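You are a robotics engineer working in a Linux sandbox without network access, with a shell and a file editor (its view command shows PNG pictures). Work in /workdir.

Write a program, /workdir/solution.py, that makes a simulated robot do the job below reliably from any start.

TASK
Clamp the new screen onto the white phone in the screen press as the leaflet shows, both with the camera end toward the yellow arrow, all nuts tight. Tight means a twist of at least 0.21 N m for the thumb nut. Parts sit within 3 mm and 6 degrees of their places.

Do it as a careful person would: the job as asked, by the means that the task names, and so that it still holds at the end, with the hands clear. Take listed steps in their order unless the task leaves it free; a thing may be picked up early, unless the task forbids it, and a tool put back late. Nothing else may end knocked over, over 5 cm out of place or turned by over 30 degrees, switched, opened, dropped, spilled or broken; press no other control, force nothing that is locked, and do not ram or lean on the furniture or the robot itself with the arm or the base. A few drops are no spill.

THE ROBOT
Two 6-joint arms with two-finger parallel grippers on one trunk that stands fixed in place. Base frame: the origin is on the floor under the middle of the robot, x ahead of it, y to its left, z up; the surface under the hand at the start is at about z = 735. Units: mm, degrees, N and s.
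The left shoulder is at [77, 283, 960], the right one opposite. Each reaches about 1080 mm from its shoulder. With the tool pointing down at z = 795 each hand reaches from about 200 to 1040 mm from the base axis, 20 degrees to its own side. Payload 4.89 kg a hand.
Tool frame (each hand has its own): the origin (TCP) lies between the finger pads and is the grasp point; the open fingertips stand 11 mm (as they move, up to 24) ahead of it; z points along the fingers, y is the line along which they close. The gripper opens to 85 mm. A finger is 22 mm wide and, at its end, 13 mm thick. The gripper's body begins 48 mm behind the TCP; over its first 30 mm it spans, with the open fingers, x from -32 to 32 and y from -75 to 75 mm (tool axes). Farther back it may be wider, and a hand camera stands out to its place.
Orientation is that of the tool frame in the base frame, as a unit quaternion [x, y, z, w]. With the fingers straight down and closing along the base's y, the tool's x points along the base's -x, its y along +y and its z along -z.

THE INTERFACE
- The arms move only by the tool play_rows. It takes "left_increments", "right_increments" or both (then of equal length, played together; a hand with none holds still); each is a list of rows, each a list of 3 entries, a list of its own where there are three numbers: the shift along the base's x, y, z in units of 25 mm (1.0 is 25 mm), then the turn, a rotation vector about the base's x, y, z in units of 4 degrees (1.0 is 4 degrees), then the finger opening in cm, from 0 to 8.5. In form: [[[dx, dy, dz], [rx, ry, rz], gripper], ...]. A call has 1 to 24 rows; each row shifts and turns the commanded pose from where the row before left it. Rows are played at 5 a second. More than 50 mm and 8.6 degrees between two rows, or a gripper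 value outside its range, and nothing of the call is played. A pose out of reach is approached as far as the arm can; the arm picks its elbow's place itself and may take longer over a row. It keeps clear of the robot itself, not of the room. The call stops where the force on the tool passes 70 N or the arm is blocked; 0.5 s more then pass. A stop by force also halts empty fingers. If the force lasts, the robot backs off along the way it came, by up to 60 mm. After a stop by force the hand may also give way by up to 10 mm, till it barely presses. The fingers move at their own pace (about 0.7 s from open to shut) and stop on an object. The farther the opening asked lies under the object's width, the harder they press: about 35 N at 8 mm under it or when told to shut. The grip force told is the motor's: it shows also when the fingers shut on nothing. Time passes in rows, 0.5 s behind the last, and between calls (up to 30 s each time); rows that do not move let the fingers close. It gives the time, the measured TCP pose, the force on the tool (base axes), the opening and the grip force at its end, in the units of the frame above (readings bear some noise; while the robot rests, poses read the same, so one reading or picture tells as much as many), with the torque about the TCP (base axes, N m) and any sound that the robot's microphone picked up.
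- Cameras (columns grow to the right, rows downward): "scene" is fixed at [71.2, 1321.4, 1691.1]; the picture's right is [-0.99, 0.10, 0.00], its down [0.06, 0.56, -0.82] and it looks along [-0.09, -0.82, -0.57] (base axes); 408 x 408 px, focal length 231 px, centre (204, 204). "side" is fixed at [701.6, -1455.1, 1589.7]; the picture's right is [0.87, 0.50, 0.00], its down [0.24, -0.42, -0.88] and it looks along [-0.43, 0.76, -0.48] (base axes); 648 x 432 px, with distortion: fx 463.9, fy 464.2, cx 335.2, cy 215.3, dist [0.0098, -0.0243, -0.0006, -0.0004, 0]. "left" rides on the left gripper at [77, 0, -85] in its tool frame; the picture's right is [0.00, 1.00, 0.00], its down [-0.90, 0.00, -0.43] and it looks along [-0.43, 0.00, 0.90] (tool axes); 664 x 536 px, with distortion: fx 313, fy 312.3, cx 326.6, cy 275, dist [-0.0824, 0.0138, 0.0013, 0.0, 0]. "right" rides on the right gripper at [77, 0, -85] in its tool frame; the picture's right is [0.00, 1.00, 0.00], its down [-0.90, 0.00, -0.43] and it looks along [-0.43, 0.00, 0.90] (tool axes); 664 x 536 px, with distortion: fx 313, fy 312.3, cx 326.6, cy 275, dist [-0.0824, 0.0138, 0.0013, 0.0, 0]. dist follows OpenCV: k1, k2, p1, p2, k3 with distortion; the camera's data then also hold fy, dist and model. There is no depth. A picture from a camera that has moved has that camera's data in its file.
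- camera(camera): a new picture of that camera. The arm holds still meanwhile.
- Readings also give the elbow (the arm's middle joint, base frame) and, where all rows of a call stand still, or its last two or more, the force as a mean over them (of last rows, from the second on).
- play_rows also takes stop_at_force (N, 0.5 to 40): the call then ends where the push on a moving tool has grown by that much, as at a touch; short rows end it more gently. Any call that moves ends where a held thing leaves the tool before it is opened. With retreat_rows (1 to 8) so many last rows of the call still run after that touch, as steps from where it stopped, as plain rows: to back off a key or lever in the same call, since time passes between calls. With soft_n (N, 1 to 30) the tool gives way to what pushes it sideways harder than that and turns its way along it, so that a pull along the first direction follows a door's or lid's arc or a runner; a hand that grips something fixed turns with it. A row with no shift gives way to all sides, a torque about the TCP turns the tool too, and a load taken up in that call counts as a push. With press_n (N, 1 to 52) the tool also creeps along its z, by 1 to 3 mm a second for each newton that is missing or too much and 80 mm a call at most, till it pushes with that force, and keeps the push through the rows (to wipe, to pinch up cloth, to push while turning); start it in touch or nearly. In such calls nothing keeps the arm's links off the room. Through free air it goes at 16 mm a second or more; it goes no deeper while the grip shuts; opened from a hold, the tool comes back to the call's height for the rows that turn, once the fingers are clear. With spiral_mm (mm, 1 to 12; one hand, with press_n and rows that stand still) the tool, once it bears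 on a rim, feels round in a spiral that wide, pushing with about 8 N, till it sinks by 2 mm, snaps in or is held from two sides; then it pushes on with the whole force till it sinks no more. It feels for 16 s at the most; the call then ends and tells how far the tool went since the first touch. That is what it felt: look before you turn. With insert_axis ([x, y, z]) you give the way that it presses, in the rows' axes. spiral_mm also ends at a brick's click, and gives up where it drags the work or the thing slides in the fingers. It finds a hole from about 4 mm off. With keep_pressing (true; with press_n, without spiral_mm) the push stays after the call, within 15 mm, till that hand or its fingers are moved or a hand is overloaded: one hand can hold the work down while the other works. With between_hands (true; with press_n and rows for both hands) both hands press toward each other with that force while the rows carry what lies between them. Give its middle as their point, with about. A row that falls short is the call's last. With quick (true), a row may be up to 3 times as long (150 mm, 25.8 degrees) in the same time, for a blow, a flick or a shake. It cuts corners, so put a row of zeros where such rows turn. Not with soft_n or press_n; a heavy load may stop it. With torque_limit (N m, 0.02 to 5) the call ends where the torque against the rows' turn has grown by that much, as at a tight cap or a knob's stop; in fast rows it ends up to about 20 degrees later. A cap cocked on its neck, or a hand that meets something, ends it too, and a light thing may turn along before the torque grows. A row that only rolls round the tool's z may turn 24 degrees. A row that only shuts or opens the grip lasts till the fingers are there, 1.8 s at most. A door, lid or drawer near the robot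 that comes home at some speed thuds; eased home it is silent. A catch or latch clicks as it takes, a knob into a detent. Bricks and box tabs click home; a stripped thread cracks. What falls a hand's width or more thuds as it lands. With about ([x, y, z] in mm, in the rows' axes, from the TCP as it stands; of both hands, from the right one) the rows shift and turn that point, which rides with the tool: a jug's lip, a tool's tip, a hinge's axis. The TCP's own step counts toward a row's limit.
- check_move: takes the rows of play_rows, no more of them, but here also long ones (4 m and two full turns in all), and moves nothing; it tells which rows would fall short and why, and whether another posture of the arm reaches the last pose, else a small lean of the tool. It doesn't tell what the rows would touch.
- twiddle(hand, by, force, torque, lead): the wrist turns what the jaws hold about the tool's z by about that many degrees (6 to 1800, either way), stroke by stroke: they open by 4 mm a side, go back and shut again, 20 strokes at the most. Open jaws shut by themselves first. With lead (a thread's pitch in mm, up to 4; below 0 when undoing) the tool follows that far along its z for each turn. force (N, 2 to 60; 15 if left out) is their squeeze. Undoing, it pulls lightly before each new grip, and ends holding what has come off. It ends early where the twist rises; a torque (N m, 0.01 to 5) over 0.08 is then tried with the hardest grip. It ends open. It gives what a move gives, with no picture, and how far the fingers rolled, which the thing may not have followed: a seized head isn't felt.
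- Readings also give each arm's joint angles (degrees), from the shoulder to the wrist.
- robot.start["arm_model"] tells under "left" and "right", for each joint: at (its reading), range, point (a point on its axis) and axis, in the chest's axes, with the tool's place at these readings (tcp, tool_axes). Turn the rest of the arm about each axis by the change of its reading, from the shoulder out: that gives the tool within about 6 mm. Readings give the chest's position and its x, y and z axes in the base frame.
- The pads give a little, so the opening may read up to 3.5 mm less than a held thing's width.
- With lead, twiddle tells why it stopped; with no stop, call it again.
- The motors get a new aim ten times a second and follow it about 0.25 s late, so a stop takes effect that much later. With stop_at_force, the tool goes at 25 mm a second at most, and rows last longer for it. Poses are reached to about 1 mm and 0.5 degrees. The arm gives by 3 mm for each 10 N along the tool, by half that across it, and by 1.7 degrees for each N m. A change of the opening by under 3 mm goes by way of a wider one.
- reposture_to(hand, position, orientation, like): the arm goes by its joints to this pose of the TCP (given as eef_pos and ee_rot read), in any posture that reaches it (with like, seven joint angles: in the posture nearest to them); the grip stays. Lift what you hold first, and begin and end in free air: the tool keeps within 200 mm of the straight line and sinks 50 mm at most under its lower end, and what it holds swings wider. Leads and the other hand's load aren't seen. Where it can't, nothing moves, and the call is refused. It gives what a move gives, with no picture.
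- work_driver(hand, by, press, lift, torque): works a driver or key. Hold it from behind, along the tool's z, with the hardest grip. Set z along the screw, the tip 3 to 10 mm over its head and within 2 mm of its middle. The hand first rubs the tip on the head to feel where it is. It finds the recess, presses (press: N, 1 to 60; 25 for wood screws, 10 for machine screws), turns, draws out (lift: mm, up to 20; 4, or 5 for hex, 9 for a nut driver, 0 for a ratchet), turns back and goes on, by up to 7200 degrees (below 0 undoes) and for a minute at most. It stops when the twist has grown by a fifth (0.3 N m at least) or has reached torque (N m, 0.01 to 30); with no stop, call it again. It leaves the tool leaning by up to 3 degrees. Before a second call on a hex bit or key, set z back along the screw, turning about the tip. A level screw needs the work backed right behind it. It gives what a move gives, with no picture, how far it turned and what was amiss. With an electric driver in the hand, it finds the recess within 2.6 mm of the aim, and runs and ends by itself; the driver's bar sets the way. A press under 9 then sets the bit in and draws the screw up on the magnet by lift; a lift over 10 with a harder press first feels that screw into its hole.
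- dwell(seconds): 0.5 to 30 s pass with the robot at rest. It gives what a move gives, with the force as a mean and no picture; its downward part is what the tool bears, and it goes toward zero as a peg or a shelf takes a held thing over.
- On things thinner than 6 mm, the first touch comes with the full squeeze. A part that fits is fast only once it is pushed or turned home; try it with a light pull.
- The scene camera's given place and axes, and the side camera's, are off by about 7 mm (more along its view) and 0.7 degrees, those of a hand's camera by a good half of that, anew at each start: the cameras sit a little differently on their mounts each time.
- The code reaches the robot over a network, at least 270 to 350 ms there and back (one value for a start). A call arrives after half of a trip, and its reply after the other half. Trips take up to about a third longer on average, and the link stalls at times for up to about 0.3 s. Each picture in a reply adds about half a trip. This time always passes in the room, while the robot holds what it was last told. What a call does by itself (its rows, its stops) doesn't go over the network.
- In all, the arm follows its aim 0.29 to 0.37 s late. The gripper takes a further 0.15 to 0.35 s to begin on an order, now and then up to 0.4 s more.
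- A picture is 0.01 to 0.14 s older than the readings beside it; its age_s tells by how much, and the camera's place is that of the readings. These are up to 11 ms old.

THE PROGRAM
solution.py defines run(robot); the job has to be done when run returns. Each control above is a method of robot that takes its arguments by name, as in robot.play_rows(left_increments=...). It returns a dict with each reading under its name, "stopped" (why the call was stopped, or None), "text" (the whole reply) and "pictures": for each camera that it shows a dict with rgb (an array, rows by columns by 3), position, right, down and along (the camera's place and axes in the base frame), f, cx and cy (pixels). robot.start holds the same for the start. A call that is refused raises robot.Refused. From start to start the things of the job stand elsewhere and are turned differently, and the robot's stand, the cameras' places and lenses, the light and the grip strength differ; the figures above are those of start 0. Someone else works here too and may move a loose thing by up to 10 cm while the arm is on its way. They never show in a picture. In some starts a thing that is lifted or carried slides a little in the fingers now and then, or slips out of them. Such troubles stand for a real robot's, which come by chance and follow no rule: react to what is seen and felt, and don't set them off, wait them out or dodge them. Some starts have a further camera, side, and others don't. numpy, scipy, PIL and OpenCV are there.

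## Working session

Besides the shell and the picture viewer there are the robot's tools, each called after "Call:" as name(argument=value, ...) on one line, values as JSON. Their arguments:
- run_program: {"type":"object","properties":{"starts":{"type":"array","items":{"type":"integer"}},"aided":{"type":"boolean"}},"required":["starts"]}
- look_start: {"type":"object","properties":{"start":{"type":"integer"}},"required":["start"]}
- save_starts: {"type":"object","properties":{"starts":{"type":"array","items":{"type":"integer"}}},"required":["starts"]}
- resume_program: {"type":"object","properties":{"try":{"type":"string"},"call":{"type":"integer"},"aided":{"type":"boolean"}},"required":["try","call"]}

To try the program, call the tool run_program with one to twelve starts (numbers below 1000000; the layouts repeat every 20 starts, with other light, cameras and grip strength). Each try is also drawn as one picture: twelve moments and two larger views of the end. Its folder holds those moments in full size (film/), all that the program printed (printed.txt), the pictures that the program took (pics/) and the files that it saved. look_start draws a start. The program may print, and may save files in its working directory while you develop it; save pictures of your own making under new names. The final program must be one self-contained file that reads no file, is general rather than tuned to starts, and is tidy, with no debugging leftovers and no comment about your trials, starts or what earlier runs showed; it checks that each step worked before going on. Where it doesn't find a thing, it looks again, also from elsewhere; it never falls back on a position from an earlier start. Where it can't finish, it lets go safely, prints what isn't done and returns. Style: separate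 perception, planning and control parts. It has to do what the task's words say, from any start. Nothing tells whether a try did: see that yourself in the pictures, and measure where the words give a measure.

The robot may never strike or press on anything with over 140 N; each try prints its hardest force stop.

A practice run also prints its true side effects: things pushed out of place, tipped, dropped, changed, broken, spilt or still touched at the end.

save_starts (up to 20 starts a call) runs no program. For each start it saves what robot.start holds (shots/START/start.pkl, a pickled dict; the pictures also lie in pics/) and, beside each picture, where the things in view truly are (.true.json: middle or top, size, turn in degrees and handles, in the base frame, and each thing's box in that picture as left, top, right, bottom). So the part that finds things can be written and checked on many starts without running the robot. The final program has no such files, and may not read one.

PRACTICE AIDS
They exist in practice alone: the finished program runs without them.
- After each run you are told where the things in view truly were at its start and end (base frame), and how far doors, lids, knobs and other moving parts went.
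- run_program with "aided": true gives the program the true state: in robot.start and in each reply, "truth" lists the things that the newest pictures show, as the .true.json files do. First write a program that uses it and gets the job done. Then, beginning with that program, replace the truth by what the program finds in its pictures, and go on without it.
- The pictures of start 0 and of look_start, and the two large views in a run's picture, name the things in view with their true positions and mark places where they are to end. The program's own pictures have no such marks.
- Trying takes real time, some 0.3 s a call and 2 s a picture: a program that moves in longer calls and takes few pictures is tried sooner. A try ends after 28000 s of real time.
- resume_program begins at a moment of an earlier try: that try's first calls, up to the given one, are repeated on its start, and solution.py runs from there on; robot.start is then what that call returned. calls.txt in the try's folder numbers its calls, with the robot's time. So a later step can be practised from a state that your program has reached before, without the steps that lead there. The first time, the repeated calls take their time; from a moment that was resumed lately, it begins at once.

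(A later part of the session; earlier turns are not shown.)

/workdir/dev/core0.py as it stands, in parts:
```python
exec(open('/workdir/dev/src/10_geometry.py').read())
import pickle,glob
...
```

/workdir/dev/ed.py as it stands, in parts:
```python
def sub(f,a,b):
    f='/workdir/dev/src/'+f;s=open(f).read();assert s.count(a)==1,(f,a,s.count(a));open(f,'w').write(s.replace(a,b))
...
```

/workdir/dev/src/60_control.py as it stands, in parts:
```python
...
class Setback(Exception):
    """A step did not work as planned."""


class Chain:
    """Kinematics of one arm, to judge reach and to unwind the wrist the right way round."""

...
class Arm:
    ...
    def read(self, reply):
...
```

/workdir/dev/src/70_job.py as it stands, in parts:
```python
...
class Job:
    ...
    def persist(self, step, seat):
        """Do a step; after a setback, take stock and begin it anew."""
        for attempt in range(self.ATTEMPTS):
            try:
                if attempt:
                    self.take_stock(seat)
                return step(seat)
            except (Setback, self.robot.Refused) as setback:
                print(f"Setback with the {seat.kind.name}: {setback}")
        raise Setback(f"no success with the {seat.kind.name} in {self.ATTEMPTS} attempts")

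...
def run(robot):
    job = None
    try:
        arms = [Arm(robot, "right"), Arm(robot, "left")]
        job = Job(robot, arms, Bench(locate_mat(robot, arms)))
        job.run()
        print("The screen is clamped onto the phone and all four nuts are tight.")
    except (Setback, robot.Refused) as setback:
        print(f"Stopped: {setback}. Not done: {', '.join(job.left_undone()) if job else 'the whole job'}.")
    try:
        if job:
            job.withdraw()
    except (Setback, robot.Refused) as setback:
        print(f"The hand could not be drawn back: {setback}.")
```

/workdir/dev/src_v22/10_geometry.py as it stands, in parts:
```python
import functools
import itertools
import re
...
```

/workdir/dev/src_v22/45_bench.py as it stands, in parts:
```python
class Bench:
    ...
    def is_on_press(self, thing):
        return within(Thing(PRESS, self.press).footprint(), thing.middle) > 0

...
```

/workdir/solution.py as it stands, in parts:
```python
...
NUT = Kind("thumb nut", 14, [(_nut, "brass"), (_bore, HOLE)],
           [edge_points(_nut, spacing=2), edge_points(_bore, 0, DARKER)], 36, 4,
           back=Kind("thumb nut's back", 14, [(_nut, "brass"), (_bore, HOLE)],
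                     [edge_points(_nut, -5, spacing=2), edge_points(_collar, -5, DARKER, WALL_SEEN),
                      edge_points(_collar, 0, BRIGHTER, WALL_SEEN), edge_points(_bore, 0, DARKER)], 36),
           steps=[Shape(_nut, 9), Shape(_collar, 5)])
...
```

```bash
cd /workdir/dev; cat src/45_bench.py
```

```text
class Bench:
    """What is known of the mat, the press, the parts in the press and the loose parts."""

    SEARCH_MARGIN = 80.0

    def __init__(self, mat):
        self.lay_mat(mat)
        self.press = None
        self.loose = []
        self.mounted = []       # posed in the press's frame
        self.views = []         # those of the last update
        self.failures = []      # pairs of a thing and the tool pose at which handling it went wrong

    def lay_mat(self, mat):
        self.mat, self.level = mat, mat.p[2]
        self.grid = Grid(mat.raised(5), (MAT.length + 300, MAT.width + 300), 1.5)
        self.unexplained = np.zeros(self.grid.shape, bool)          # on the mat
        self.clutter = ~self.grid.cover(MAT.body(mat, 15))          # around it, where no bare table was seen

    def ribs(self):
        return standing_on(self.mat, RIB, RIBS)

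    def press_parts(self):
        return [Thing(PRESS, self.press)] + uprights(self.press)

    def stud_bodies(self):
        return [stud.body() for stud in standing_on(self.press, STUD, STUDS)]

    def placed(self, seat):
        """A thing given in the press's frame, in the base frame."""
        return Thing(seat.kind, self.press @ seat.pose)

    def stack(self):
        return [self.placed(seat) for seat in self.mounted]

    def stack_bodies(self):
        return [thing.body(0.5) for thing in self.stack()]

    def ground(self, points):
        """The height of the mat, the press's base or the layers in it under the points."""
        layers = sum(seat.kind.height for seat in self.mounted if seat.kind in LAYERS)
        x, y, _ = np.moveaxis(abs(self.press.inverse().apply(points)), -1, 0)
        on_base, on_stack = ((x < kind.length / 2 - 1) & (y < kind.width / 2 - 1) for kind in (PRESS, BED))
        return self.level + PRESS.height * on_base + layers * on_stack

    def is_on_press(self, thing):
        return within(Thing(PRESS, self.press).footprint(), thing.middle) > 0

    def of_kind(self, kind):
        return [thing for thing in self.loose if thing.kind is kind]

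    def missing(self):
        known = [thing.kind for thing in self.loose + self.mounted]
        return [kind for kind in PARTS if known.count(kind) < kind.count]

    def next_of_kind(self, kind):
        """The loose parts to choose from; one that fell on the press has to go first."""
        stack, parts = Thing(BED, self.press), self.of_kind(kind)
        return [part for part in parts if part.overlap(stack)[0] > 0 or self.is_on_press(part)] or parts

    def failures_at(self, thing):
        return [tool for missed, tool in self.failures
                if missed.kind is thing.kind and np.linalg.norm(missed.pose.p - thing.pose.p) < thing.kind.width / 2]

    def top_view(self, views, height):
        size = np.array([MAT.length, MAT.width]) + 2 * self.SEARCH_MARGIN
        return TopView(views, self.mat.raised(height), size)

    def measure_press(self, views, hidden_by=()):
        """Follow the press in new views; tells whether it stands where it was."""
        hidden_by = list(hidden_by) + self.stack_bodies()
        seen = fit_pose(PRESS, self.press, views, LEVEL, NARROW, hidden_by)
        if seen.quality < 0.7:
            seen = clearest([seen, confirm(PRESS, self.press, views, LEVEL, (10,) + WIDE, hidden_by)])
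        if seen.quality > 0.5:
            self.press = seen.pose
        return seen.quality > 0.5

    def find_press(self, views):
        """Search the views for the press; tells whether it is there."""
        if self.press and self.measure_press(views):
            return True
        found = [confirm(PRESS, guess, views, LEVEL if self.mounted else UPRIGHT, (12, 9) + WIDE)
                 for guess in itertools.islice(self.top_view(views, PRESS.height).proposals(PRESS), 4)]
        best = clearest(found)
        if best is None or best.quality < 0.3:
            return False
        self.press = best.pose
        return True

    def calibrate(self, mount, views):
        """Fit a hand camera's mount and the press to each other; tells whether they agree."""
        tries, hidden_by = [], self.stack_bodies()
        for depth in 0, 7, -7, 14, -14:
            mount.values = mount.nominal + [0, 0, depth, 0, 0, 0]
            guess = fit_pose(PRESS, self.press, views, UPRIGHT, (12, 9) + WIDE, hidden_by).pose
            tries.append((fit_pose(PRESS, guess, views, UPRIGHT, (14, 10) + WIDE, hidden_by, mount), mount.values))
            if tries[-1][0].quality > 0.92:
                break
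        seen, mount.values = max(tries, key=lambda pair: pair[0].quality)
        self.press, mount.calibrated = seen.pose.levelled(), seen.quality > 0.8
        return mount.calibrated

    def measure_mat(self, views):
        """Place the mat exactly, level with the foot of the press."""
        guess = find_mat(views, self.press.p[2] - PRESS.height) or self.mat
        self.lay_mat(fit_mat(guess, self.press, views, [thing.body(1) for thing in self.press_parts() + self.loose]))

    def update(self, views):
        """Find the parts that lie flat on the mat; others, and those out of sight, stay as they are known."""
        in_sight = [thing for thing in self.loose
                    if not thing.is_overturned and any(self.in_sight(thing, view) for view in views)]
        unseen = [thing for thing in self.loose if thing not in in_sight]
        found = [follow(thing, views, self.stud_bodies()) for thing in in_sight]
        top_view = self.top_view(views, 10.0)
        for kind in PARTS:
            found += self.search(kind, top_view, self.distinct(found, unseen) + self.stack())
        self.loose = [self.grounded(thing) for thing in self.distinct(found, unseen)]
        self.views = views
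        self.mark_unexplained(views)

    def find_lost(self):
        """Search the last views for missing parts, which may stand on edge, lie face down or lie on the press."""
        while self.missing():
            backdrops = [self.backdrop(view) for view in self.views]
            found = [Silhouette(kind, self.views, backdrops, self.ground).search(self.mat) for kind in self.missing()]
            found.sort(key=lambda pair: -pair[1] * pair[0].kind.length * pair[0].kind.width)
            thing = next(filter(None, (self.checked(thing) for thing, _ in found)), None)
            if thing is None:
                return
            self.loose.append(thing)
            self.mark_unexplained(self.views)

    def checked(self, silhouette):
        """The part that a silhouette stands for, or None. Its edges tell its pose better, if they show;
        they have to on a part that lies flat, unless it is too small for the silhouette to tell its tilt."""
        kind, side = silhouette.kind, silhouette.upper_side
        if side.tilt < 60 and silhouette.quality > 0.2:
            seen = confirm_loose(kind, side, self.views, self.stud_bodies())
            if kind.back and seen.quality < 0.8:
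                back = confirm_loose(kind.back, side, self.views, self.stud_bodies())
                seen = clearest([seen, Thing(kind, back.turned_over().pose, min(back.quality, FAIR_QUALITY))])
            if seen.quality >= (FAIR_QUALITY if silhouette.is_on_edge else MIN_QUALITY):
                return None if any(coincide(seen, other) for other in self.of_kind(kind)) else seen
        half_hidden = kind.is_round and self.is_on_press(silhouette)
        if (silhouette.is_on_edge or kind.is_round) and silhouette.quality > (0.15 if half_hidden else 0.4):
            return Thing(kind, silhouette.pose if kind.back else side, MIN_QUALITY)
        return None

    def in_sight(self, thing, view):
        beside_press = thing.overlap(Thing(PRESS, self.press))[0] == 0
        blockers = [part.body() for part in self.press_parts() + self.stack()] if beside_press else []
        return share_in_sight(thing, view, view.without(blockers, 0)) > 0.7

    def search(self, kind, top_view, known):
        """Sightings of a kind beside the press, beyond those that are clearly known, until there are enough."""
        def is_new(guess):
            return not self.is_on_press(guess) and not any(coincide(guess, thing) for thing in clear)

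        clear, found = [thing for thing in known if thing.quality > 0.8], []
        guesses = (pose for pose in top_view.proposals(kind) if is_new(Thing(kind, pose)))
        while sum(thing.kind is kind for thing in clear) < kind.count and len(found) < 3 * kind.count + 1:
            guess = next(guesses, None)
            if guess is None:
                break
            if kind not in LAYERS:
                guess = guess.at_height(self.level + kind.height)
            seen = confirm_loose(kind, guess, top_view.views, self.stud_bodies())
            in_sight = any(share_in_sight(seen, view) > 0.6 for view in top_view.views)
            among_clutter = within(MAT.body(self.mat)[:4, :2], seen.middle) < -25
            seen.quality *= in_sight and not (among_clutter and seen.quality < FAIR_QUALITY)
            found.append(seen)
            if seen.quality > 0.8 and not any(coincide(seen, thing) for thing in clear):
                clear.append(seen)
        return found

    def backdrop(self, view):
        """The pixels of a view that look as the known things would make them look, and those that do not."""
        layers = [thing for thing in self.stack() if thing.kind in LAYERS]
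        on_mat, on_stack = view.covered_by([MAT.body(self.mat, -3)]), view.covered_by([t.body(1) for t in layers], 1)
        on_press = view.covered_by([PRESS.body(self.press, 1)])
        usual = (colour_mask(view, "blue") | colour_mask(view, "wood") & ~on_mat
                 | on_press & colour_mask(view, "dark") & ~colour_mask(view, "pale"))
        predictable = on_mat & ~on_stack
        for outline, colour in layers[-1].kind.paint if layers else []:
            painted = view.covered_by([layers[-1].pose.apply(lifted(outline, 0))])
            usual, predictable = np.where(painted, colour_mask(view, colour), usual), predictable | painted
        others = [thing.body(1) for thing in uprights(self.press) + self.loose + self.stack()[len(layers):]]
        shown = view.without(others + [self.press.apply(lifted(PRESS.paint[-1][0], 0))], 1)
        strange = cv2.morphologyEx((predictable & ~usual).astype(np.uint8), cv2.MORPH_OPEN, np.ones((5, 5)))
        dark_fringe = cv2.dilate(strange * colour_mask(view, "dark"), np.ones((3, 3)))      # blue bleeds into it
        return shown & usual & (dark_fringe == 0), shown & (strange > 0)

    def distinct(self, found, unseen):
        """The best sightings, with no thing twice and no more of a kind than there are."""
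        found = [thing for thing in found if thing.quality >= MIN_QUALITY and not thing.is_on_edge]
        found, kept = sorted(found, key=lambda thing: -thing.quality), []
        for thing in sorted(found + unseen, key=lambda thing: thing.quality < FAIR_QUALITY):
            rivals = kept + [part for part in self.stack() if part.kind is thing.kind]
            if sum(other.kind is thing.kind for other in rivals) < thing.kind.count:
                if not any(coincide(thing, other) for other in rivals):
                    kept.append(thing)
        return kept

    def grounded(self, thing):
        """The thing, raised if it was measured as sunk into the mat or the table."""
        floor = self.level - MAT.height * (within(MAT.body(self.mat)[:4, :2], thing.pose.p) < 0)
        sunk = floor + thing.kind.height / 2 - thing.middle[2]
        return Thing(thing.kind, thing.pose.raised(max(0.0, sunk)), thing.quality)

    def mark_unexplained(self, views):
        """Note where the mat and the table are covered by something that is none of the known things."""
        grid, known = self.grid, [thing.body(1.5) for thing in self.loose + self.stack() + self.press_parts()]
        seen, blue, wood = np.zeros((3, *grid.shape), bool)
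        for view in views:
            pixels = view.project(grid.points)
            shown = view.shows(pixels, view.without(known))
            seen |= shown
            blue |= shown & lookup(pixels, colour_mask(view, "blue"))
            wood |= shown & lookup(pixels, colour_mask(view, "wood"))
        vacant = ~np.any([grid.cover(body) for body in known], axis=0)
        strange = np.where(seen, ~blue, self.unexplained) & grid.cover(MAT.body(self.mat, -6))
        self.unexplained = grid.without_specks(strange & vacant, 1.5)
        self.clutter = grid.without_specks(self.clutter & ~wood & vacant, 8)

    def lies_on(self, upper, lower):
        """Whether one thing rests on another: by whose outline shows there, else by their heights."""
        area, middle = lower.overlap(upper)
        if upper is lower or area < 2:
            return False
        if upper.is_on_edge or lower.is_on_edge:
            return upper.pose.tilt > lower.pose.tilt
        shown = share_shown_over(upper, lower, self.views), share_shown_over(lower, upper, self.views)
        if None not in shown and abs(shown[0] - shown[1]) > 0.3:
            return shown[0] > shown[1]
        return upper.top_at(middle) > lower.top_at(middle)

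    def covers(self, thing):
        return [other for other in self.loose if self.lies_on(other, thing)]

    def seen_in(self, seat, views):
        """The part that the views show in a seat, or None; a nut may stand anywhere on its stud."""
        kind, place = seat.kind, self.placed(seat).pose
        hidden_by = [part.body() for part in uprights(self.press)] if kind in LAYERS else self.stud_bodies()
        if kind is BUFFER:      # black on dark grey, it shows best by hiding the bar under it
            foot = place.apply(lifted(kind.patches[0][0], -kind.height))
            hidden = colour_share("dark", foot, views, [view.without(hidden_by) for view in views]) or 0.0
            return Thing(kind, place, hidden) if hidden > 0.6 else None
        if kind is NUT:
            guesses = [place.nudged([0, 0, z, 0, 0, yaw]) for z in (0, 6, 12) for yaw in (0, 18)]
            spread, highest = ON_THREAD, 16.0
        else:
            guesses, spread, highest = [place], SEATED, 3.0
        seen = clearest(confirm(kind, guess, views, spread, WIDE[1:], hidden_by) for guess in guesses)
        offset = place.inverse() @ seen.pose
        in_line = kind.is_round or (abs(wrap(offset.yaw, kind.symmetry)) < 4 and offset.tilt < 4)
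        in_place = np.linalg.norm(offset.p[:2]) < 2.5 and -4 < offset.p[2] < highest
        return seen if seen.quality > 0.5 and in_line and in_place else None

    def mount(self, seat):
        if seat not in self.mounted:
            self.mounted.append(seat)
        self.loose = [thing for thing in self.loose if not coincide(thing, self.placed(seat))]
```

```bash
cd /workdir/dev; python - <<'EOF'
from ed import *
sub('45_bench.py','''        half_hidden = kind.is_round and self.is_on_press(silhouette)
        if (silhouette.is_on_edge or kind.is_round) and silhouette.quality > (0.15 if half_hidden else 0.4):''',
'''        half_hidden = kind is NUT and self.is_on_press(silhouette)
        if (silhouette.is_on_edge or kind.is_round) and silhouette.quality > (0.2 if half_hidden else 0.4):''')
sub('10_geometry.py','import functools\n','''"""Clamps a new screen onto a phone in the screen press.

The parts go in as the leaflet shows: red bed, phone, screen, yellow pad, pressure plate, two cross bars,
four buffers and four thumb nuts, which are then tightened crosswise. Perception fits models of the parts
to the hand camera's pictures, planning chooses grasps and paths on a height map of the bench, and control
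carries each step out by touch and checks it in a new picture.
"""

import functools
''')
sub('60_control.py','''    """A step did not work as planned."""
''','''    """A step did not work as planned."""


TROUBLES = (Setback, ValueError, cv2.error)     # the last two come from a fit to a picture that shows too little
''')
sub('70_job.py','''            except (Setback, self.robot.Refused) as setback:
                print(f"Setback with''','''            except (*TROUBLES, self.robot.Refused) as setback:
                print(f"Setback with''')
sub('70_job.py','''    except (Setback, robot.Refused) as setback:
        print(f"Stopped''','''    except (*TROUBLES, robot.Refused) as setback:
        print(f"Stopped''')
sub('70_job.py','''    except (Setback, robot.Refused) as setback:
        print(f"The hand''','''    except (*TROUBLES, robot.Refused) as setback:
        print(f"The hand''')
EOF
bash build.sh; cd ..; awk 'length>120' solution.py | wc -l; wc -l solution.py; grep -nE "open\(|pickle|truth|time\.|print\(" solution.py; python - <<'EOF'
import ast,re,collections
s=open('/workdir/solution.py').read()
t=ast.parse(s)
names=[n.name for n in ast.walk(t) if isinstance(n,(ast.FunctionDef,ast.ClassDef))]
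names+=[x.id for n in t.body if isinstance(n,ast.Assign) for tg in n.targets for x in ast.walk(tg) if isinstance(x,ast.Name)]
print([n for n in set(names) if len(re.findall(r'\b'+n+r'\b',s))<2])
import importlib.util
sp=importlib.util.spec_from_file_location('s','/workdir/solution.py');m=importlib.util.module_from_spec(sp);sp.loader.exec_module(m);print('ok')
EOF
cp -r dev/src dev/src_v23; cp solution.py dev/final_v23.py
```

```text
0
2306 solution.py
321:    def footprint(self, margin=0.0):
331:        area, corners = cv2.intersectConvexConvex(self.footprint(margin).astype(np.float32),
332:                                                  other.footprint().astype(np.float32))
866:    crossing = within(other.footprint(), thing.pose.apply(thing.kind.edges[:, :3])) > 1.5
926:        return within(Thing(PRESS, self.press).footprint(), thing.middle) > 0
2172:                print(f"Setback with the {seat.kind.name}: {setback}")
2299:        print("The screen is clamped onto the phone and all four nuts are tight.")
2301:        print(f"Stopped: {setback}. Not done: {', '.join(job.left_undone()) if job else 'the whole job'}.")
2306:        print(f"The hand could not be drawn back: {setback}.")
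['__matmul__']
ok
```

Call:
run_program(starts=[182,183,184,185,186,187,188,189,190,191,192,193], aided=false)

```text
start 182: the program ran to its end; ended at 1737 s after 555 calls; force stops 0; side effects: none; picture: runs/035_start182/film.png
truly, at the start (base frame, mm): screen press base middle [316.0, -23.0, 774.0], turned -88.0 degrees; red rubber bed middle [458.0, 182.0, 747.0], turned 89.0 degrees; white phone body middle [583.0, 167.0, 740.0], turned -2.0 degrees; new screen middle [506.0, 12.0, 745.0], turned -93.0 degrees; yellow rubber pad middle [469.0, -70.0, 747.0], turned 158.0 degrees; pressure plate middle [466.0, -205.0, 748.0], turned -88.0 degrees; cross bar middle [415.0, 225.0, 741.0], turned 177.0 degrees; cross bar middle [294.0, 194.0, 741.0], turned 81.0 degrees; rubber buffer middle [294.0, 122.0, 743.0], turned -117.0 degrees; rubber buffer middle [274.0, 77.0, 743.0], turned -141.0 degrees; rubber buffer middle [340.0, -201.0, 743.0], turned -159.0 degrees; rubber buffer middle [359.0, 129.0, 743.0], turned -150.0 degrees; thumb nut middle [283.0, -149.0, 744.0], turned -135.0 degrees; thumb nut middle [558.0, -72.0, 744.0], turned -131.0 degrees; thumb nut middle [225.0, -143.0, 744.0], turned -32.0 degrees; thumb nut middle [285.0, -204.0, 744.0], turned -138.0 degrees
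truly, at the end (base frame, mm): screen press base middle [316.0, -23.0, 774.0], turned -88.0 degrees; red rubber bed middle [316.0, -23.0, 753.0], turned 92.0 degrees; white phone body middle [317.0, -23.0, 757.0], turned -88.0 degrees; new screen middle [316.0, -23.0, 761.0], turned -88.0 degrees; yellow rubber pad middle [316.0, -23.0, 765.0], turned -88.0 degrees; pressure plate middle [316.0, -23.0, 772.0], turned -88.0 degrees; cross bar middle [280.0, -24.0, 781.0], turned -178.0 degrees; cross bar middle [353.0, -22.0, 781.0], turned 2.0 degrees; rubber buffer middle [279.0, 21.0, 791.0], turned -128.0 degrees; rubber buffer middle [351.0, 24.0, 791.0], turned -140.0 degrees; rubber buffer middle [353.0, -68.0, 791.0], turned -159.0 degrees; rubber buffer middle [282.0, -70.0, 791.0], turned -164.0 degrees; thumb nut middle [351.0, 24.0, 804.0], turned 95.0 degrees; thumb nut middle [354.0, -68.0, 804.0], turned 35.0 degrees; thumb nut middle [279.0, 22.0, 804.0], turned 122.0 degrees; thumb nut middle [282.0, -70.0, 804.0], turned -145.0 degrees
Setback with the pressure plate: the hand met something on its way down to the pressure plate
The screen is clamped onto the phone and all four nuts are tight.

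start 183: the program ran to its end; ended at 1655 s after 509 calls; force stops 0; side effects: none; picture: runs/035_start183/film.png
truly, at the start (base frame, mm): screen press base middle [382.0, 18.0, 774.0], turned -93.0 degrees; red rubber bed middle [469.0, 204.0, 744.0], turned 155.0 degrees; white phone body middle [607.0, 87.0, 745.0], turned 90.0 degrees; new screen middle [555.0, 0.0, 745.0], turned -90.0 degrees; yellow rubber pad middle [589.0, -78.0, 746.0], turned -78.0 degrees; pressure plate middle [617.0, -241.0, 745.0], turned 4.0 degrees; cross bar middle [323.0, 243.0, 741.0], turned 45.0 degrees; cross bar middle [375.0, 163.0, 741.0], turned -90.0 degrees; rubber buffer middle [367.0, 125.0, 743.0], turned -111.0 degrees; rubber buffer middle [515.0, -154.0, 743.0], turned 54.0 degrees; rubber buffer middle [509.0, 57.0, 743.0], turned -73.0 degrees; thumb nut middle [367.0, -165.0, 744.0], turned 30.0 degrees; thumb nut middle [427.0, -237.0, 744.0], turned 45.0 degrees; thumb nut middle [388.0, -92.0, 744.0], turned 83.0 degrees; thumb nut middle [310.0, -204.0, 744.0], turned -124.0 degrees; label feeder middle [466.0, -335.0, 772.0], turned -90.0 degrees
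truly, at the end (base frame, mm): screen press base middle [382.0, 18.0, 774.0], turned -93.0 degrees; red rubber bed middle [382.0, 18.0, 753.0], turned -93.0 degrees; white phone body middle [382.0, 18.0, 757.0], turned -93.0 degrees; new screen middle [383.0, 18.0, 761.0], turned -93.0 degrees; yellow rubber pad middle [382.0, 18.0, 765.0], turned -93.0 degrees; pressure plate middle [382.0, 18.0, 772.0], turned 87.0 degrees; cross bar middle [417.0, 15.0, 781.0], turned -3.0 degrees; cross bar middle [347.0, 21.0, 781.0], turned 177.0 degrees; rubber buffer middle [421.0, 62.0, 791.0], turned -115.0 degrees; rubber buffer middle [349.0, 65.0, 791.0], turned 79.0 degrees; rubber buffer middle [416.0, -29.0, 791.0], turned 64.0 degrees; rubber buffer middle [344.0, -27.0, 792.0], turned -40.0 degrees; thumb nut middle [344.0, -26.0, 805.0], turned 16.0 degrees; thumb nut middle [349.0, 66.0, 804.0], turned -94.0 degrees; thumb nut middle [420.0, 62.0, 804.0], turned -21.0 degrees; thumb nut middle [416.0, -30.0, 804.0], turned 166.0 degrees
Setback with the buffer: the fingers did not close on the buffer
The screen is clamped onto the phone and all four nuts are tight.

start 184: the program ran to its end; ended at 1665 s after 532 calls; force stops 0; side effects: none; picture: runs/035_start184/film.png
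truly, at the start (base frame, mm): screen press base middle [395.0, -38.0, 774.0], turned -97.0 degrees; red rubber bed middle [555.0, 130.0, 747.0], turned -90.0 degrees; white phone body middle [586.0, 34.0, 747.0], turned -63.0 degrees; new screen middle [349.0, 125.0, 746.0], turned 92.0 degrees; yellow rubber pad middle [602.0, -252.0, 744.0], turned -33.0 degrees; pressure plate middle [399.0, -259.0, 742.0], turned 99.0 degrees; cross bar middle [374.0, 161.0, 741.0], turned -85.0 degrees; cross bar middle [375.0, 113.0, 741.0], turned -90.0 degrees; rubber buffer middle [562.0, 187.0, 743.0], turned 136.0 degrees; rubber buffer middle [432.0, -174.0, 743.0], turned -69.0 degrees; rubber buffer middle [333.0, 64.0, 743.0], turned 12.0 degrees; thumb nut middle [535.0, -94.0, 744.0], turned -98.0 degrees; thumb nut middle [511.0, -284.0, 744.0], turned 98.0 degrees; thumb nut middle [365.0, -182.0, 744.0], turned 21.0 degrees; thumb nut middle [259.0, -48.0, 743.0], turned 148.0 degrees; address label middle [423.0, -385.0, 810.0], turned -90.0 degrees
truly, at the end (base frame, mm): screen press base middle [395.0, -38.0, 774.0], turned -97.0 degrees; red rubber bed middle [395.0, -38.0, 753.0], turned -97.0 degrees; white phone body middle [395.0, -38.0, 757.0], turned -97.0 degrees; new screen middle [395.0, -38.0, 761.0], turned -97.0 degrees; yellow rubber pad middle [395.0, -38.0, 765.0], turned -97.0 degrees; pressure plate middle [394.0, -38.0, 772.0], turned 83.0 degrees; cross bar middle [430.0, -42.0, 781.0], turned -8.0 degrees; cross bar middle [360.0, -34.0, 781.0], turned -8.0 degrees; rubber buffer middle [365.0, 11.0, 791.0], turned 120.0 degrees; rubber buffer middle [353.0, -80.0, 792.0], turned -46.0 degrees; rubber buffer middle [436.0,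 3.0, 791.0], turned -15.0 degrees; thumb nut middle [353.0, -79.0, 805.0], turned -101.0 degrees; thumb nut middle [424.0, -88.0, 804.0], turned -41.0 degrees; thumb nut middle [436.0, 3.0, 804.0], turned -98.0 degrees; thumb nut middle [365.0, 12.0, 804.0], turned 64.0 degrees; brown mailer right front ear middle [321.0, -822.0, 738.0], turned to -0.0 degrees (shut 90.0, open 0.0)
truly, parts that move: brown mailer right front ear turns from 90 (shut) to 0 (open) degrees: -0 at the start, -0 to -0 on the way, -0 at the end
The screen is clamped onto the phone and all four nuts are tight.

start 185: the program ran to its end; ended at 1620 s after 507 calls; force stops 0; side effects: none; picture: runs/035_start185/film.png
truly, at the start (base frame, mm): screen press base middle [377.0, -50.0, 774.0], turned -90.0 degrees; red rubber bed middle [555.0, 130.0, 747.0], turned -90.0 degrees; white phone body middle [554.0, 44.0, 747.0], turned -98.0 degrees; new screen middle [555.0, -50.0, 745.0], turned -90.0 degrees; yellow rubber pad middle [601.0, -73.0, 748.0], turned -87.0 degrees; pressure plate middle [638.0, -252.0, 742.0], turned -164.0 degrees; cross bar middle [348.0, 200.0, 741.0], turned 140.0 degrees; cross bar middle [407.0, 83.0, 741.0], turned 79.0 degrees; rubber buffer middle [272.0, 171.0, 743.0], turned -41.0 degrees; rubber buffer middle [353.0, -183.0, 743.0], turned -3.0 degrees; rubber buffer middle [304.0, 75.0, 743.0], turned 31.0 degrees; rubber buffer middle [439.0, 197.0, 743.0], turned -142.0 degrees; thumb nut middle [434.0, -198.0, 744.0], turned -112.0 degrees; thumb nut middle [307.0, -219.0, 744.0], turned 173.0 degrees; thumb nut middle [370.0, -240.0, 744.0], turned 155.0 degrees; thumb nut middle [508.0, -116.0, 744.0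], turned 87.0 degrees
truly, at the end (base frame, mm): screen press base middle [377.0, -50.0, 774.0], turned -90.0 degrees; red rubber bed middle [376.0, -50.0, 753.0], turned -90.0 degrees; white phone body middle [377.0, -50.0, 757.0], turned -90.0 degrees; new screen middle [377.0, -50.0, 761.0], turned -90.0 degrees; yellow rubber pad middle [377.0, -50.0, 765.0], turned -90.0 degrees; pressure plate middle [376.0, -50.0, 772.0], turned 90.0 degrees; cross bar middle [341.0, -50.0, 781.0], turned -180.0 degrees; cross bar middle [413.0, -50.0, 781.0], turned 180.0 degrees; rubber buffer middle [341.0, -5.0, 791.0], turned 38.0 degrees; rubber buffer middle [412.0, -4.0, 791.0], turned -5.0 degrees; rubber buffer middle [341.0, -96.0, 792.0], turned 45.0 degrees; rubber buffer middle [413.0, -96.0, 791.0], turned -158.0 degrees; thumb nut middle [413.0, -4.0, 804.0], turned 130.0 degrees; thumb nut middle [413.0, -96.0, 804.0], turned 104.0 degrees; thumb nut middle [341.0, -96.0, 805.0], turned 163.0 degrees; thumb nut middle [341.0, -4.0, 804.0], turned 13.0 degrees
The screen is clamped onto the phone and all four nuts are tight.

start 186: the program ran to its end; ended at 1689 s after 601 calls; force stops 0; side effects: none; picture: runs/035_start186/film.png
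truly, at the start (base frame, mm): screen press base middle [369.0, -75.0, 774.0], turned -87.0 degrees; red rubber bed middle [497.0, 99.0, 746.0], turned 79.0 degrees; white phone body middle [540.0, -105.0, 747.0], turned -95.0 degrees; new screen middle [328.0, 93.0, 746.0], turned -60.0 degrees; yellow rubber pad middle [418.0, -225.0, 743.0], turned -88.0 degrees; pressure plate middle [555.0, -267.0, 747.0], turned -10.0 degrees; cross bar middle [292.0, 119.0, 741.0], turned -90.0 degrees; cross bar middle [323.0, 73.0, 741.0], turned -89.0 degrees; rubber buffer middle [553.0, 0.0, 743.0], turned -120.0 degrees; rubber buffer middle [600.0, -168.0, 742.0], turned -38.0 degrees; thumb nut middle [315.0, -220.0, 744.0], turned -62.0 degrees; thumb nut middle [339.0, -340.0, 744.0], turned 46.0 degrees; thumb nut middle [493.0, 10.0, 744.0], turned 36.0 degrees; thumb nut middle [259.0, -271.0, 744.0], turned 56.0 degrees; black tray middle [535.0, 296.0, 746.0], turned -90.0 degrees; label feeder middle [416.0, -435.0, 772.0], turned -90.0 degrees
truly, at the end (base frame, mm): screen press base middle [368.0, -75.0, 774.0], turned -87.0 degrees; red rubber bed middle [368.0, -75.0, 753.0], turned 93.0 degrees; white phone body middle [368.0, -75.0, 757.0], turned -87.0 degrees; new screen middle [368.0, -75.0, 761.0], turned -87.0 degrees; yellow rubber pad middle [368.0, -75.0, 765.0], turned -87.0 degrees; pressure plate middle [368.0, -75.0, 772.0], turned -87.0 degrees; cross bar middle [333.0, -78.0, 781.0], turned 3.0 degrees; cross bar middle [404.0, -73.0, 781.0], turned 3.0 degrees; rubber buffer middle [330.0, -32.0, 791.0], turned -108.0 degrees; rubber buffer middle [406.0, -119.0, 791.0], turned 10.0 degrees; thumb nut middle [334.0, -123.0,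 805.0], turned 149.0 degrees; thumb nut middle [330.0, -31.0, 804.0], turned 163.0 degrees; thumb nut middle [402.0, -28.0, 804.0], turned -96.0 degrees; thumb nut middle [406.0, -120.0, 804.0], turned -39.0 degrees; brown mailer right front ear middle [271.0, -872.0, 738.0], turned to -0.0 degrees (shut 90.0, open 0.0); brown mailer front wall middle [270.0, -760.0, 738.0], turned to 0.0 degrees (shut 90.0, open 0.0)
truly, parts that move: brown mailer right front ear turns from 90 (shut) to 0 (open) degrees: -0 at the start, -0 to -0 on the way, -0 at the end; brown mailer front wall turns from 90 (shut) to 0 (open) degrees: 0 at the start, 0 to 0 on the way, 0 at the end
The screen is clamped onto the phone and all four nuts are tight.

start 187: the program ran to its end; ended at 1662 s after 512 calls; force stops 0; side effects: none; picture: runs/035_start187/film.png
truly, at the start (base frame, mm): screen press base middle [377.0, 0.0, 774.0], turned -90.0 degrees; red rubber bed middle [555.0, 180.0, 747.0], turned -90.0 degrees; white phone body middle [555.0, 90.0, 747.0], turned -90.0 degrees; new screen middle [555.0, 0.0, 745.0], turned -90.0 degrees; yellow rubber pad middle [542.0, -50.0, 748.0], turned 143.0 degrees; pressure plate middle [530.0, -170.0, 749.0], turned -82.0 degrees; cross bar middle [383.0, 216.0, 741.0], turned -84.0 degrees; cross bar middle [343.0, 133.0, 741.0], turned -119.0 degrees; rubber buffer middle [432.0, 154.0, 743.0], turned 140.0 degrees; rubber buffer middle [488.0, 242.0, 743.0], turned -69.0 degrees; thumb nut middle [298.0, -221.0, 744.0], turned 166.0 degrees; thumb nut middle [416.0, -141.0, 744.0], turned -137.0 degrees; thumb nut middle [344.0, -151.0, 744.0], turned 8.0 degrees; thumb nut middle [634.0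, -91.0, 744.0], turned -100.0 degrees; label feeder middle [466.0, -335.0, 772.0], turned -90.0 degrees; address label middle [423.0, -335.0, 810.0], turned -90.0 degrees
truly, at the end (base frame, mm): screen press base middle [377.0, 0.0, 774.0], turned -90.0 degrees; red rubber bed middle [377.0, 0.0, 753.0], turned -90.0 degrees; white phone body middle [377.0, 0.0, 757.0], turned -90.0 degrees; new screen middle [376.0, 0.0, 761.0], turned -90.0 degrees; yellow rubber pad middle [377.0, -1.0, 765.0], turned 90.0 degrees; pressure plate middle [376.0, 0.0, 772.0], turned -90.0 degrees; cross bar middle [340.0, 0.0, 781.0], turned 0.0 degrees; cross bar middle [412.0, 0.0, 781.0], turned 180.0 degrees; rubber buffer middle [412.0, 46.0, 791.0], turned 137.0 degrees; rubber buffer middle [341.0, -46.0, 792.0], turned -68.0 degrees; thumb nut middle [413.0, -46.0, 804.0], turned 112.0 degrees; thumb nut middle [341.0, -46.0, 805.0], turned -123.0 degrees; thumb nut middle [413.0, 46.0, 804.0], turned -113.0 degrees; thumb nut middle [341.0, 46.0, 804.0], turned 145.0 degrees; brown mailer right front ear middle [322.0, -772.0, 738.0], turned to -0.0 degrees (shut 90.0, open 0.0); mended green phone middle [350.0, -960.0, 743.0], turned -90.0 degrees
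truly, parts that move: brown mailer right front ear turns from 90 (shut) to 0 (open) degrees: -0 at the start, -0 to -0 on the way, -0 at the end
The screen is clamped onto the phone and all four nuts are tight.

start 188: the program ran to its end; ended at 1741 s after 582 calls; force stops 0; side effects: none; picture: runs/035_start188/film.png
truly, at the start (base frame, mm): screen press base middle [322.0, -13.0, 774.0], turned 94.0 degrees; red rubber bed middle [505.0, 177.0, 747.0], turned -89.0 degrees; white phone body middle [489.0, 96.0, 747.0], turned -87.0 degrees; new screen middle [505.0, 0.0, 745.0], turned -90.0 degrees; yellow rubber pad middle [511.0, -46.0, 748.0], turned -13.0 degrees; pressure plate middle [524.0, -200.0, 749.0], turned -128.0 degrees; cross bar middle [358.0, 148.0, 741.0], turned -173.0 degrees; cross bar middle [229.0, 219.0, 741.0], turned -6.0 degrees; rubber buffer middle [494.0, 234.0, 743.0], turned -63.0 degrees; thumb nut middle [249.0, -119.0, 744.0], turned -28.0 degrees; thumb nut middle [317.0, -211.0, 744.0], turned -16.0 degrees; thumb nut middle [343.0, -140.0, 744.0], turned 87.0 degrees; leaflet middle [739.0, -56.0, 868.0], turned -89.0 degrees; black tray middle [535.0, 396.0, 746.0], turned -90.0 degrees; label feeder middle [416.0, -335.0, 772.0], turned -90.0 degrees; address label middle [373.0, -335.0, 810.0], turned -90.0 degrees
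truly, at the end (base frame, mm): screen press base middle [321.0, -14.0, 774.0], turned 93.0 degrees; red rubber bed middle [321.0, -14.0, 753.0], turned -87.0 degrees; white phone body middle [321.0, -14.0, 757.0], turned 93.0 degrees; new screen middle [321.0, -14.0, 761.0], turned 93.0 degrees; yellow rubber pad middle [321.0, -14.0, 765.0], turned -88.0 degrees; pressure plate middle [321.0, -14.0, 772.0], turned -87.0 degrees; cross bar middle [285.0, -15.0, 781.0], turned -177.0 degrees; cross bar middle [356.0, -12.0, 781.0], turned 3.0 degrees; rubber buffer middle [283.0, 30.0, 791.0], turned -58.0 degrees; thumb nut middle [355.0, 34.0, 805.0], turned -56.0 degrees; thumb nut middle [359.0, -58.0, 804.0], turned -134.0 degrees; thumb nut middle [283.0, 30.0, 804.0], turned -64.0 degrees; thumb nut middle [287.0, -62.0, 804.0], turned -11.0 degrees; brown mailer right front ear middle [271.0, -772.0, 738.0], turned to -0.0 degrees (shut 90.0, open 0.0); mended green phone middle [300.0, -960.0, 743.0], turned -90.0 degrees; brown mailer right inner wall middle [352.0, -851.0, 738.0], turned to -0.0 degrees (shut 90.0, open 0.0)
truly, parts that move: brown mailer left lid wing turns from 90 (shut) to 0 (open) degrees: 0 at the start, 0 to 0 on the way, 0 at the end; brown mailer left inner wall turns from 90 (shut) to 0 (open) degrees: -0 at the start, -0 to -0 on the way, -0 at the end; brown mailer right front ear turns from 90 (shut) to 0 (open) degrees: -0 at the start, -0 to -0 on the way, -0 at the end; brown mailer right inner wall turns from 90 (shut) to 0 (open) degrees: -0 at the start, -0 to -0 on the way, -0 at the end
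Setback with the thumb nut: the fingers did not close on the thumb nut
The screen is clamped onto the phone and all four nuts are tight.

start 189: the program ran to its end; ended at 1795 s after 594 calls; force stops 0; side effects: none; picture: runs/035_start189/film.png
truly, at the start (base frame, mm): screen press base middle [377.0, 50.0, 774.0], turned -90.0 degrees; red rubber bed middle [555.0, 230.0, 747.0], turned -90.0 degrees; white phone body middle [581.0, 151.0, 747.0], turned -90.0 degrees; new screen middle [555.0, 50.0, 745.0], turned -90.0 degrees; yellow rubber pad middle [545.0, -5.0, 748.0], turned 45.0 degrees; pressure plate middle [534.0, -120.0, 749.0], turned -90.0 degrees; cross bar middle [367.0, 286.0, 741.0], turned 85.0 degrees; cross bar middle [371.0, 227.0, 741.0], turned -78.0 degrees; rubber buffer middle [465.0, 157.0, 743.0], turned 180.0 degrees; rubber buffer middle [469.0, 244.0, 743.0], turned 14.0 degrees; rubber buffer middle [374.0, 165.0, 743.0], turned -78.0 degrees; thumb nut middle [650.0, -108.0, 743.0], turned 84.0 degrees; thumb nut middle [392.0, -67.0, 744.0], turned -113.0 degrees; thumb nut middle [343.0, -66.0, 744.0], turned -86.0 degrees; black tray middle [585.0, 446.0, 746.0], turned -90.0 degrees; address label middle [423.0, -285.0, 810.0], turned -90.0 degrees
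truly, at the end (base frame, mm): screen press base middle [377.0, 50.0, 774.0], turned -90.0 degrees; red rubber bed middle [377.0, 50.0, 753.0], turned -90.0 degrees; white phone body middle [377.0, 50.0, 757.0], turned -90.0 degrees; new screen middle [377.0, 50.0, 761.0], turned -90.0 degrees; yellow rubber pad middle [377.0, 50.0, 765.0], turned 90.0 degrees; pressure plate middle [377.0, 50.0, 772.0], turned -90.0 degrees; cross bar middle [340.0, 50.0, 781.0], turned 0.0 degrees; cross bar middle [413.0, 50.0, 781.0], turned 179.0 degrees; rubber buffer middle [413.0, 4.0, 791.0], turned -35.0 degrees; rubber buffer middle [341.0, 4.0, 792.0], turned 143.0 degrees; rubber buffer middle [341.0, 95.0, 791.0], turned 8.0 degrees; rubber buffer middle [413.0, 96.0, 791.0], turned -79.0 degrees; thumb nut middle [341.0, 96.0, 804.0], turned -17.0 degrees; thumb nut middle [413.0, 4.0, 804.0], turned -17.0 degrees; thumb nut middle [413.0, 96.0, 804.0], turned 131.0 degrees; thumb nut middle [341.0, 4.0, 805.0], turned -89.0 degrees
Setback with the thumb nut: the thumb nut slipped out of the fingers
The screen is clamped onto the phone and all four nuts are tight.

start 190: the program ran to its end; ended at 1632 s after 512 calls; force stops 0; side effects: none; picture: runs/035_start190/film.png
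truly, at the start (base frame, mm): screen press base middle [412.0, -8.0, 774.0], turned -89.0 degrees; red rubber bed middle [405.0, 222.0, 747.0], turned -3.0 degrees; white phone body middle [543.0, 120.0, 745.0], turned 92.0 degrees; new screen middle [605.0, 0.0, 745.0], turned -90.0 degrees; yellow rubber pad middle [606.0, -17.0, 748.0], turned 104.0 degrees; pressure plate middle [662.0, -244.0, 745.0], turned 27.0 degrees; cross bar middle [424.0, 219.0, 741.0], turned -85.0 degrees; cross bar middle [637.0, 216.0, 741.0], turned -132.0 degrees; rubber buffer middle [325.0, -109.0, 743.0], turned 45.0 degrees; rubber buffer middle [327.0, 110.0, 743.0], turned -126.0 degrees; rubber buffer middle [694.0, 65.0, 743.0], turned -145.0 degrees; rubber buffer middle [424.0, 117.0, 743.0], turned -118.0 degrees; thumb nut middle [514.0, -131.0, 744.0], turned -6.0 degrees; thumb nut middle [398.0, -130.0, 744.0], turned 98.0 degrees; thumb nut middle [592.0, -129.0, 744.0], turned 42.0 degrees; thumb nut middle [483.0, -191.0, 744.0], turned -111.0 degrees
truly, at the end (base frame, mm): screen press base middle [412.0, -8.0, 774.0], turned -89.0 degrees; red rubber bed middle [412.0, -8.0, 753.0], turned -89.0 degrees; white phone body middle [411.0, -8.0, 757.0], turned -89.0 degrees; new screen middle [412.0, -8.0, 761.0], turned -89.0 degrees; yellow rubber pad middle [412.0, -8.0, 765.0], turned 91.0 degrees; pressure plate middle [412.0, -8.0, 772.0], turned 90.0 degrees; cross bar middle [448.0, -8.0, 781.0], turned 1.0 degrees; cross bar middle [376.0, -8.0, 781.0], turned -179.0 degrees; rubber buffer middle [448.0, -53.0, 791.0], turned 92.0 degrees; rubber buffer middle [376.0, -55.0, 792.0], turned -80.0 degrees; rubber buffer middle [375.0, 37.0, 791.0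], turned -84.0 degrees; rubber buffer middle [446.0, 38.0, 791.0], turned -130.0 degrees; thumb nut middle [376.0, -55.0, 805.0], turned -20.0 degrees; thumb nut middle [447.0, 38.0, 804.0], turned -50.0 degrees; thumb nut middle [375.0, 37.0, 804.0], turned -31.0 degrees; thumb nut middle [448.0, -54.0, 804.0], turned -176.0 degrees
The screen is clamped onto the phone and all four nuts are tight.

start 191: the program ran to its end; ended at 1902 s after 625 calls; force stops 0; side effects: none; picture: runs/035_start191/film.png
truly, at the start (base frame, mm): screen press base middle [339.0, 34.0, 774.0], turned -77.0 degrees; red rubber bed middle [316.0, 172.0, 748.0], turned -79.0 degrees; white phone body middle [521.0, 145.0, 747.0], turned -116.0 degrees; new screen middle [530.0, -2.0, 745.0], turned 78.0 degrees; yellow rubber pad middle [520.0, -31.0, 748.0], turned -141.0 degrees; pressure plate middle [499.0, -161.0, 749.0], turned 108.0 degrees; cross bar middle [325.0, 215.0, 741.0], turned -90.0 degrees; cross bar middle [325.0, 163.0, 741.0], turned -90.0 degrees; rubber buffer middle [227.0, 252.0, 743.0], turned -176.0 degrees; rubber buffer middle [219.0, 151.0, 743.0], turned -93.0 degrees; rubber buffer middle [211.0, 109.0, 743.0], turned -47.0 degrees; rubber buffer middle [416.0, 209.0, 743.0], turned 50.0 degrees; thumb nut middle [394.0, -92.0, 744.0], turned 14.0 degrees; thumb nut middle [331.0, -113.0, 744.0], turned 120.0 degrees; thumb nut middle [366.0, -178.0, 744.0], turned 101.0 degrees; thumb nut middle [269.0, -217.0, 744.0], turned 39.0 degrees
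truly, at the end (base frame, mm): screen press base middle [338.0, 35.0, 774.0], turned -77.0 degrees; red rubber bed middle [338.0, 34.0, 753.0], turned -77.0 degrees; white phone body middle [339.0, 35.0, 757.0], turned -77.0 degrees; new screen middle [338.0, 35.0, 761.0], turned -77.0 degrees; yellow rubber pad middle [338.0, 35.0, 765.0], turned -77.0 degrees; pressure plate middle [338.0, 35.0, 772.0], turned 103.0 degrees; cross bar middle [302.0, 26.0, 781.0], turned -167.0 degrees; cross bar middle [374.0, 42.0, 781.0], turned -167.0 degrees; rubber buffer middle [293.0, 71.0, 791.0], turned -101.0 degrees; rubber buffer middle [314.0, -19.0, 792.0], turned -155.0 degrees; rubber buffer middle [383.0, -2.0, 791.0], turned -94.0 degrees; rubber buffer middle [363.0, 88.0, 791.0], turned 32.0 degrees; thumb nut middle [314.0, -18.0, 805.0], turned -10.0 degrees; thumb nut middle [363.0, 87.0, 804.0], turned -1.0 degrees; thumb nut middle [384.0, -2.0, 804.0], turned 15.0 degrees; thumb nut middle [293.0, 71.0, 804.0], turned -139.0 degrees
Setback with the phone: the phone slipped out of the fingers
Setback with the thumb nut: the thumb nut slipped out of the fingers
The screen is clamped onto the phone and all four nuts are tight.

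start 192: the program ran to its end; ended at 1656 s after 533 calls; force stops 0; side effects: none; picture: runs/035_start192/film.png
truly, at the start (base frame, mm): screen press base middle [427.0, 0.0, 774.0], turned -90.0 degrees; red rubber bed middle [418.0, 218.0, 746.0], turned -158.0 degrees; white phone body middle [624.0, 135.0, 746.0], turned 70.0 degrees; new screen middle [605.0, 0.0, 745.0], turned -90.0 degrees; yellow rubber pad middle [596.0, -63.0, 748.0], turned -62.0 degrees; pressure plate middle [515.0, -175.0, 746.0], turned -83.0 degrees; cross bar middle [413.0, 199.0, 741.0], turned -90.0 degrees; cross bar middle [412.0, 147.0, 741.0], turned -90.0 degrees; rubber buffer middle [351.0, 96.0, 743.0], turned -85.0 degrees; rubber buffer middle [312.0, 146.0, 743.0], turned 36.0 degrees; rubber buffer middle [508.0, 184.0, 743.0], turned -87.0 degrees; rubber buffer middle [609.0, 209.0, 743.0], turned -100.0 degrees; thumb nut middle [355.0, -162.0, 744.0], turned -180.0 degrees; thumb nut middle [403.0, -127.0, 744.0], turned -168.0 degrees; thumb nut middle [652.0, -232.0, 744.0], turned -16.0 degrees; thumb nut middle [346.0, -231.0, 744.0], turned -46.0 degrees
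truly, at the end (base frame, mm): screen press base middle [427.0, 0.0, 774.0], turned -90.0 degrees; red rubber bed middle [426.0, 0.0, 753.0], turned 90.0 degrees; white phone body middle [426.0, 0.0, 757.0], turned -90.0 degrees; new screen middle [427.0, 0.0, 761.0], turned -90.0 degrees; yellow rubber pad middle [426.0, 0.0, 765.0], turned -90.0 degrees; pressure plate middle [427.0, 0.0, 772.0], turned -90.0 degrees; cross bar middle [391.0, 0.0, 781.0], turned -180.0 degrees; cross bar middle [462.0, 0.0, 781.0], turned -180.0 degrees; rubber buffer middle [463.0, 46.0, 791.0], turned -104.0 degrees; rubber buffer middle [391.0, 46.0, 791.0], turned -7.0 degrees; rubber buffer middle [391.0, -46.0, 792.0], turned -119.0 degrees; rubber buffer middle [462.0, -46.0, 791.0], turned -114.0 degrees; thumb nut middle [391.0, -46.0, 805.0], turned 124.0 degrees; thumb nut middle [463.0, 46.0, 804.0], turned 44.0 degrees; thumb nut middle [463.0, -46.0, 804.0], turned -110.0 degrees; thumb nut middle [391.0, 46.0, 804.0], turned 54.0 degrees
The screen is clamped onto the phone and all four nuts are tight.

start 193: the program ran to its end; ended at 1678 s after 522 calls; force stops 0; side effects: none; picture: runs/035_start193/film.png
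truly, at the start (base frame, mm): screen press base middle [390.0, -42.0, 774.0], turned -91.0 degrees; red rubber bed middle [502.0, 155.0, 744.0], turned -60.0 degrees; white phone body middle [555.0, 40.0, 747.0], turned -90.0 degrees; new screen middle [555.0, -50.0, 745.0], turned -90.0 degrees; yellow rubber pad middle [574.0, -120.0, 746.0], turned 87.0 degrees; pressure plate middle [572.0, -243.0, 749.0], turned 63.0 degrees; cross bar middle [375.0, 165.0, 741.0], turned -90.0 degrees; cross bar middle [354.0, 96.0, 741.0], turned -86.0 degrees; rubber buffer middle [257.0, 72.0, 742.0], turned 145.0 degrees; rubber buffer middle [292.0, 156.0, 743.0], turned 172.0 degrees; rubber buffer middle [304.0, -194.0, 743.0], turned 6.0 degrees; rubber buffer middle [443.0, 62.0, 743.0], turned 17.0 degrees; thumb nut middle [316.0, -146.0, 744.0], turned 15.0 degrees; thumb nut middle [372.0, -231.0, 744.0], turned -38.0 degrees; thumb nut middle [428.0, -153.0, 744.0], turned -17.0 degrees; thumb nut middle [446.0, -206.0, 744.0], turned -102.0 degrees
truly, at the end (base frame, mm): screen press base middle [389.0, -42.0, 774.0], turned -91.0 degrees; red rubber bed middle [389.0, -41.0, 753.0], turned -91.0 degrees; white phone body middle [389.0, -41.0, 757.0], turned -91.0 degrees; new screen middle [389.0, -41.0, 761.0], turned -91.0 degrees; yellow rubber pad middle [389.0, -42.0, 765.0], turned 89.0 degrees; pressure plate middle [389.0, -41.0, 772.0], turned 89.0 degrees; cross bar middle [353.0, -41.0, 781.0], turned -1.0 degrees; cross bar middle [424.0, -42.0, 781.0], turned -2.0 degrees; rubber buffer middle [355.0, 6.0, 791.0], turned -172.0 degrees; rubber buffer middle [424.0, -88.0, 791.0], turned -161.0 degrees; rubber buffer middle [352.0, -86.0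, 792.0], turned 20.0 degrees; rubber buffer middle [426.0, 4.0, 791.0], turned 17.0 degrees; thumb nut middle [426.0, 4.0, 804.0], turned -130.0 degrees; thumb nut middle [354.0, 5.0, 804.0], turned 159.0 degrees; thumb nut middle [424.0, -88.0, 804.0], turned -112.0 degrees; thumb nut middle [352.0, -87.0, 805.0], turned -94.0 degrees
The screen is clamped onto the phone and all four nuts are tight.
```

```bash
cd /workdir; ls runs/035_start188 runs/035_start188/film; ls runs/035_start188/pics | tail -4; tail -32 runs/035_start188/calls.txt | cut -c1-260
```

```text
runs/035_start188:
calls.txt
film
film.png
pics
printed.txt
solution.py

runs/035_start188/film:
00_0s.png
01_36s.png
02_99s.png
03_147s.png
04_226s.png
05_325s.png
06_500s.png
07_731s.png
08_948s.png
09_1149s.png
10_1514s.png
11_1741s.png
627_right.json
627_right.png
638_right.json
638_right.png
551 1664.0 s camera
552 1664.9 s check_move
553 1665.2 s check_move
554 1667.4 s play_rows
555 1667.7 s camera
556 1668.6 s check_move
557 1670.2 s play_rows
558 1673.0 s play_rows
559 1674.3 s play_rows
560 1675.7 s play_rows
561 1678.7 s play_rows
562 1693.3 s twiddle
563 1695.3 s play_rows
564 1695.6 s camera
565 1696.6 s check_move
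566 1697.0 s check_move
567 1699.8 s play_rows
568 1700.1 s camera
569 1701.0 s check_move
570 1702.6 s play_rows
571 1705.4 s play_rows
572 1706.8 s play_rows
573 1708.2 s play_rows
574 1709.5 s play_rows
575 1710.9 s play_rows
576 1713.9 s play_rows
577 1727.6 s twiddle
578 1729.5 s play_rows
579 1729.8 s camera
580 1732.3 s play_rows
581 1738.0 s play_rows
582 1741.0 s play_rows
```

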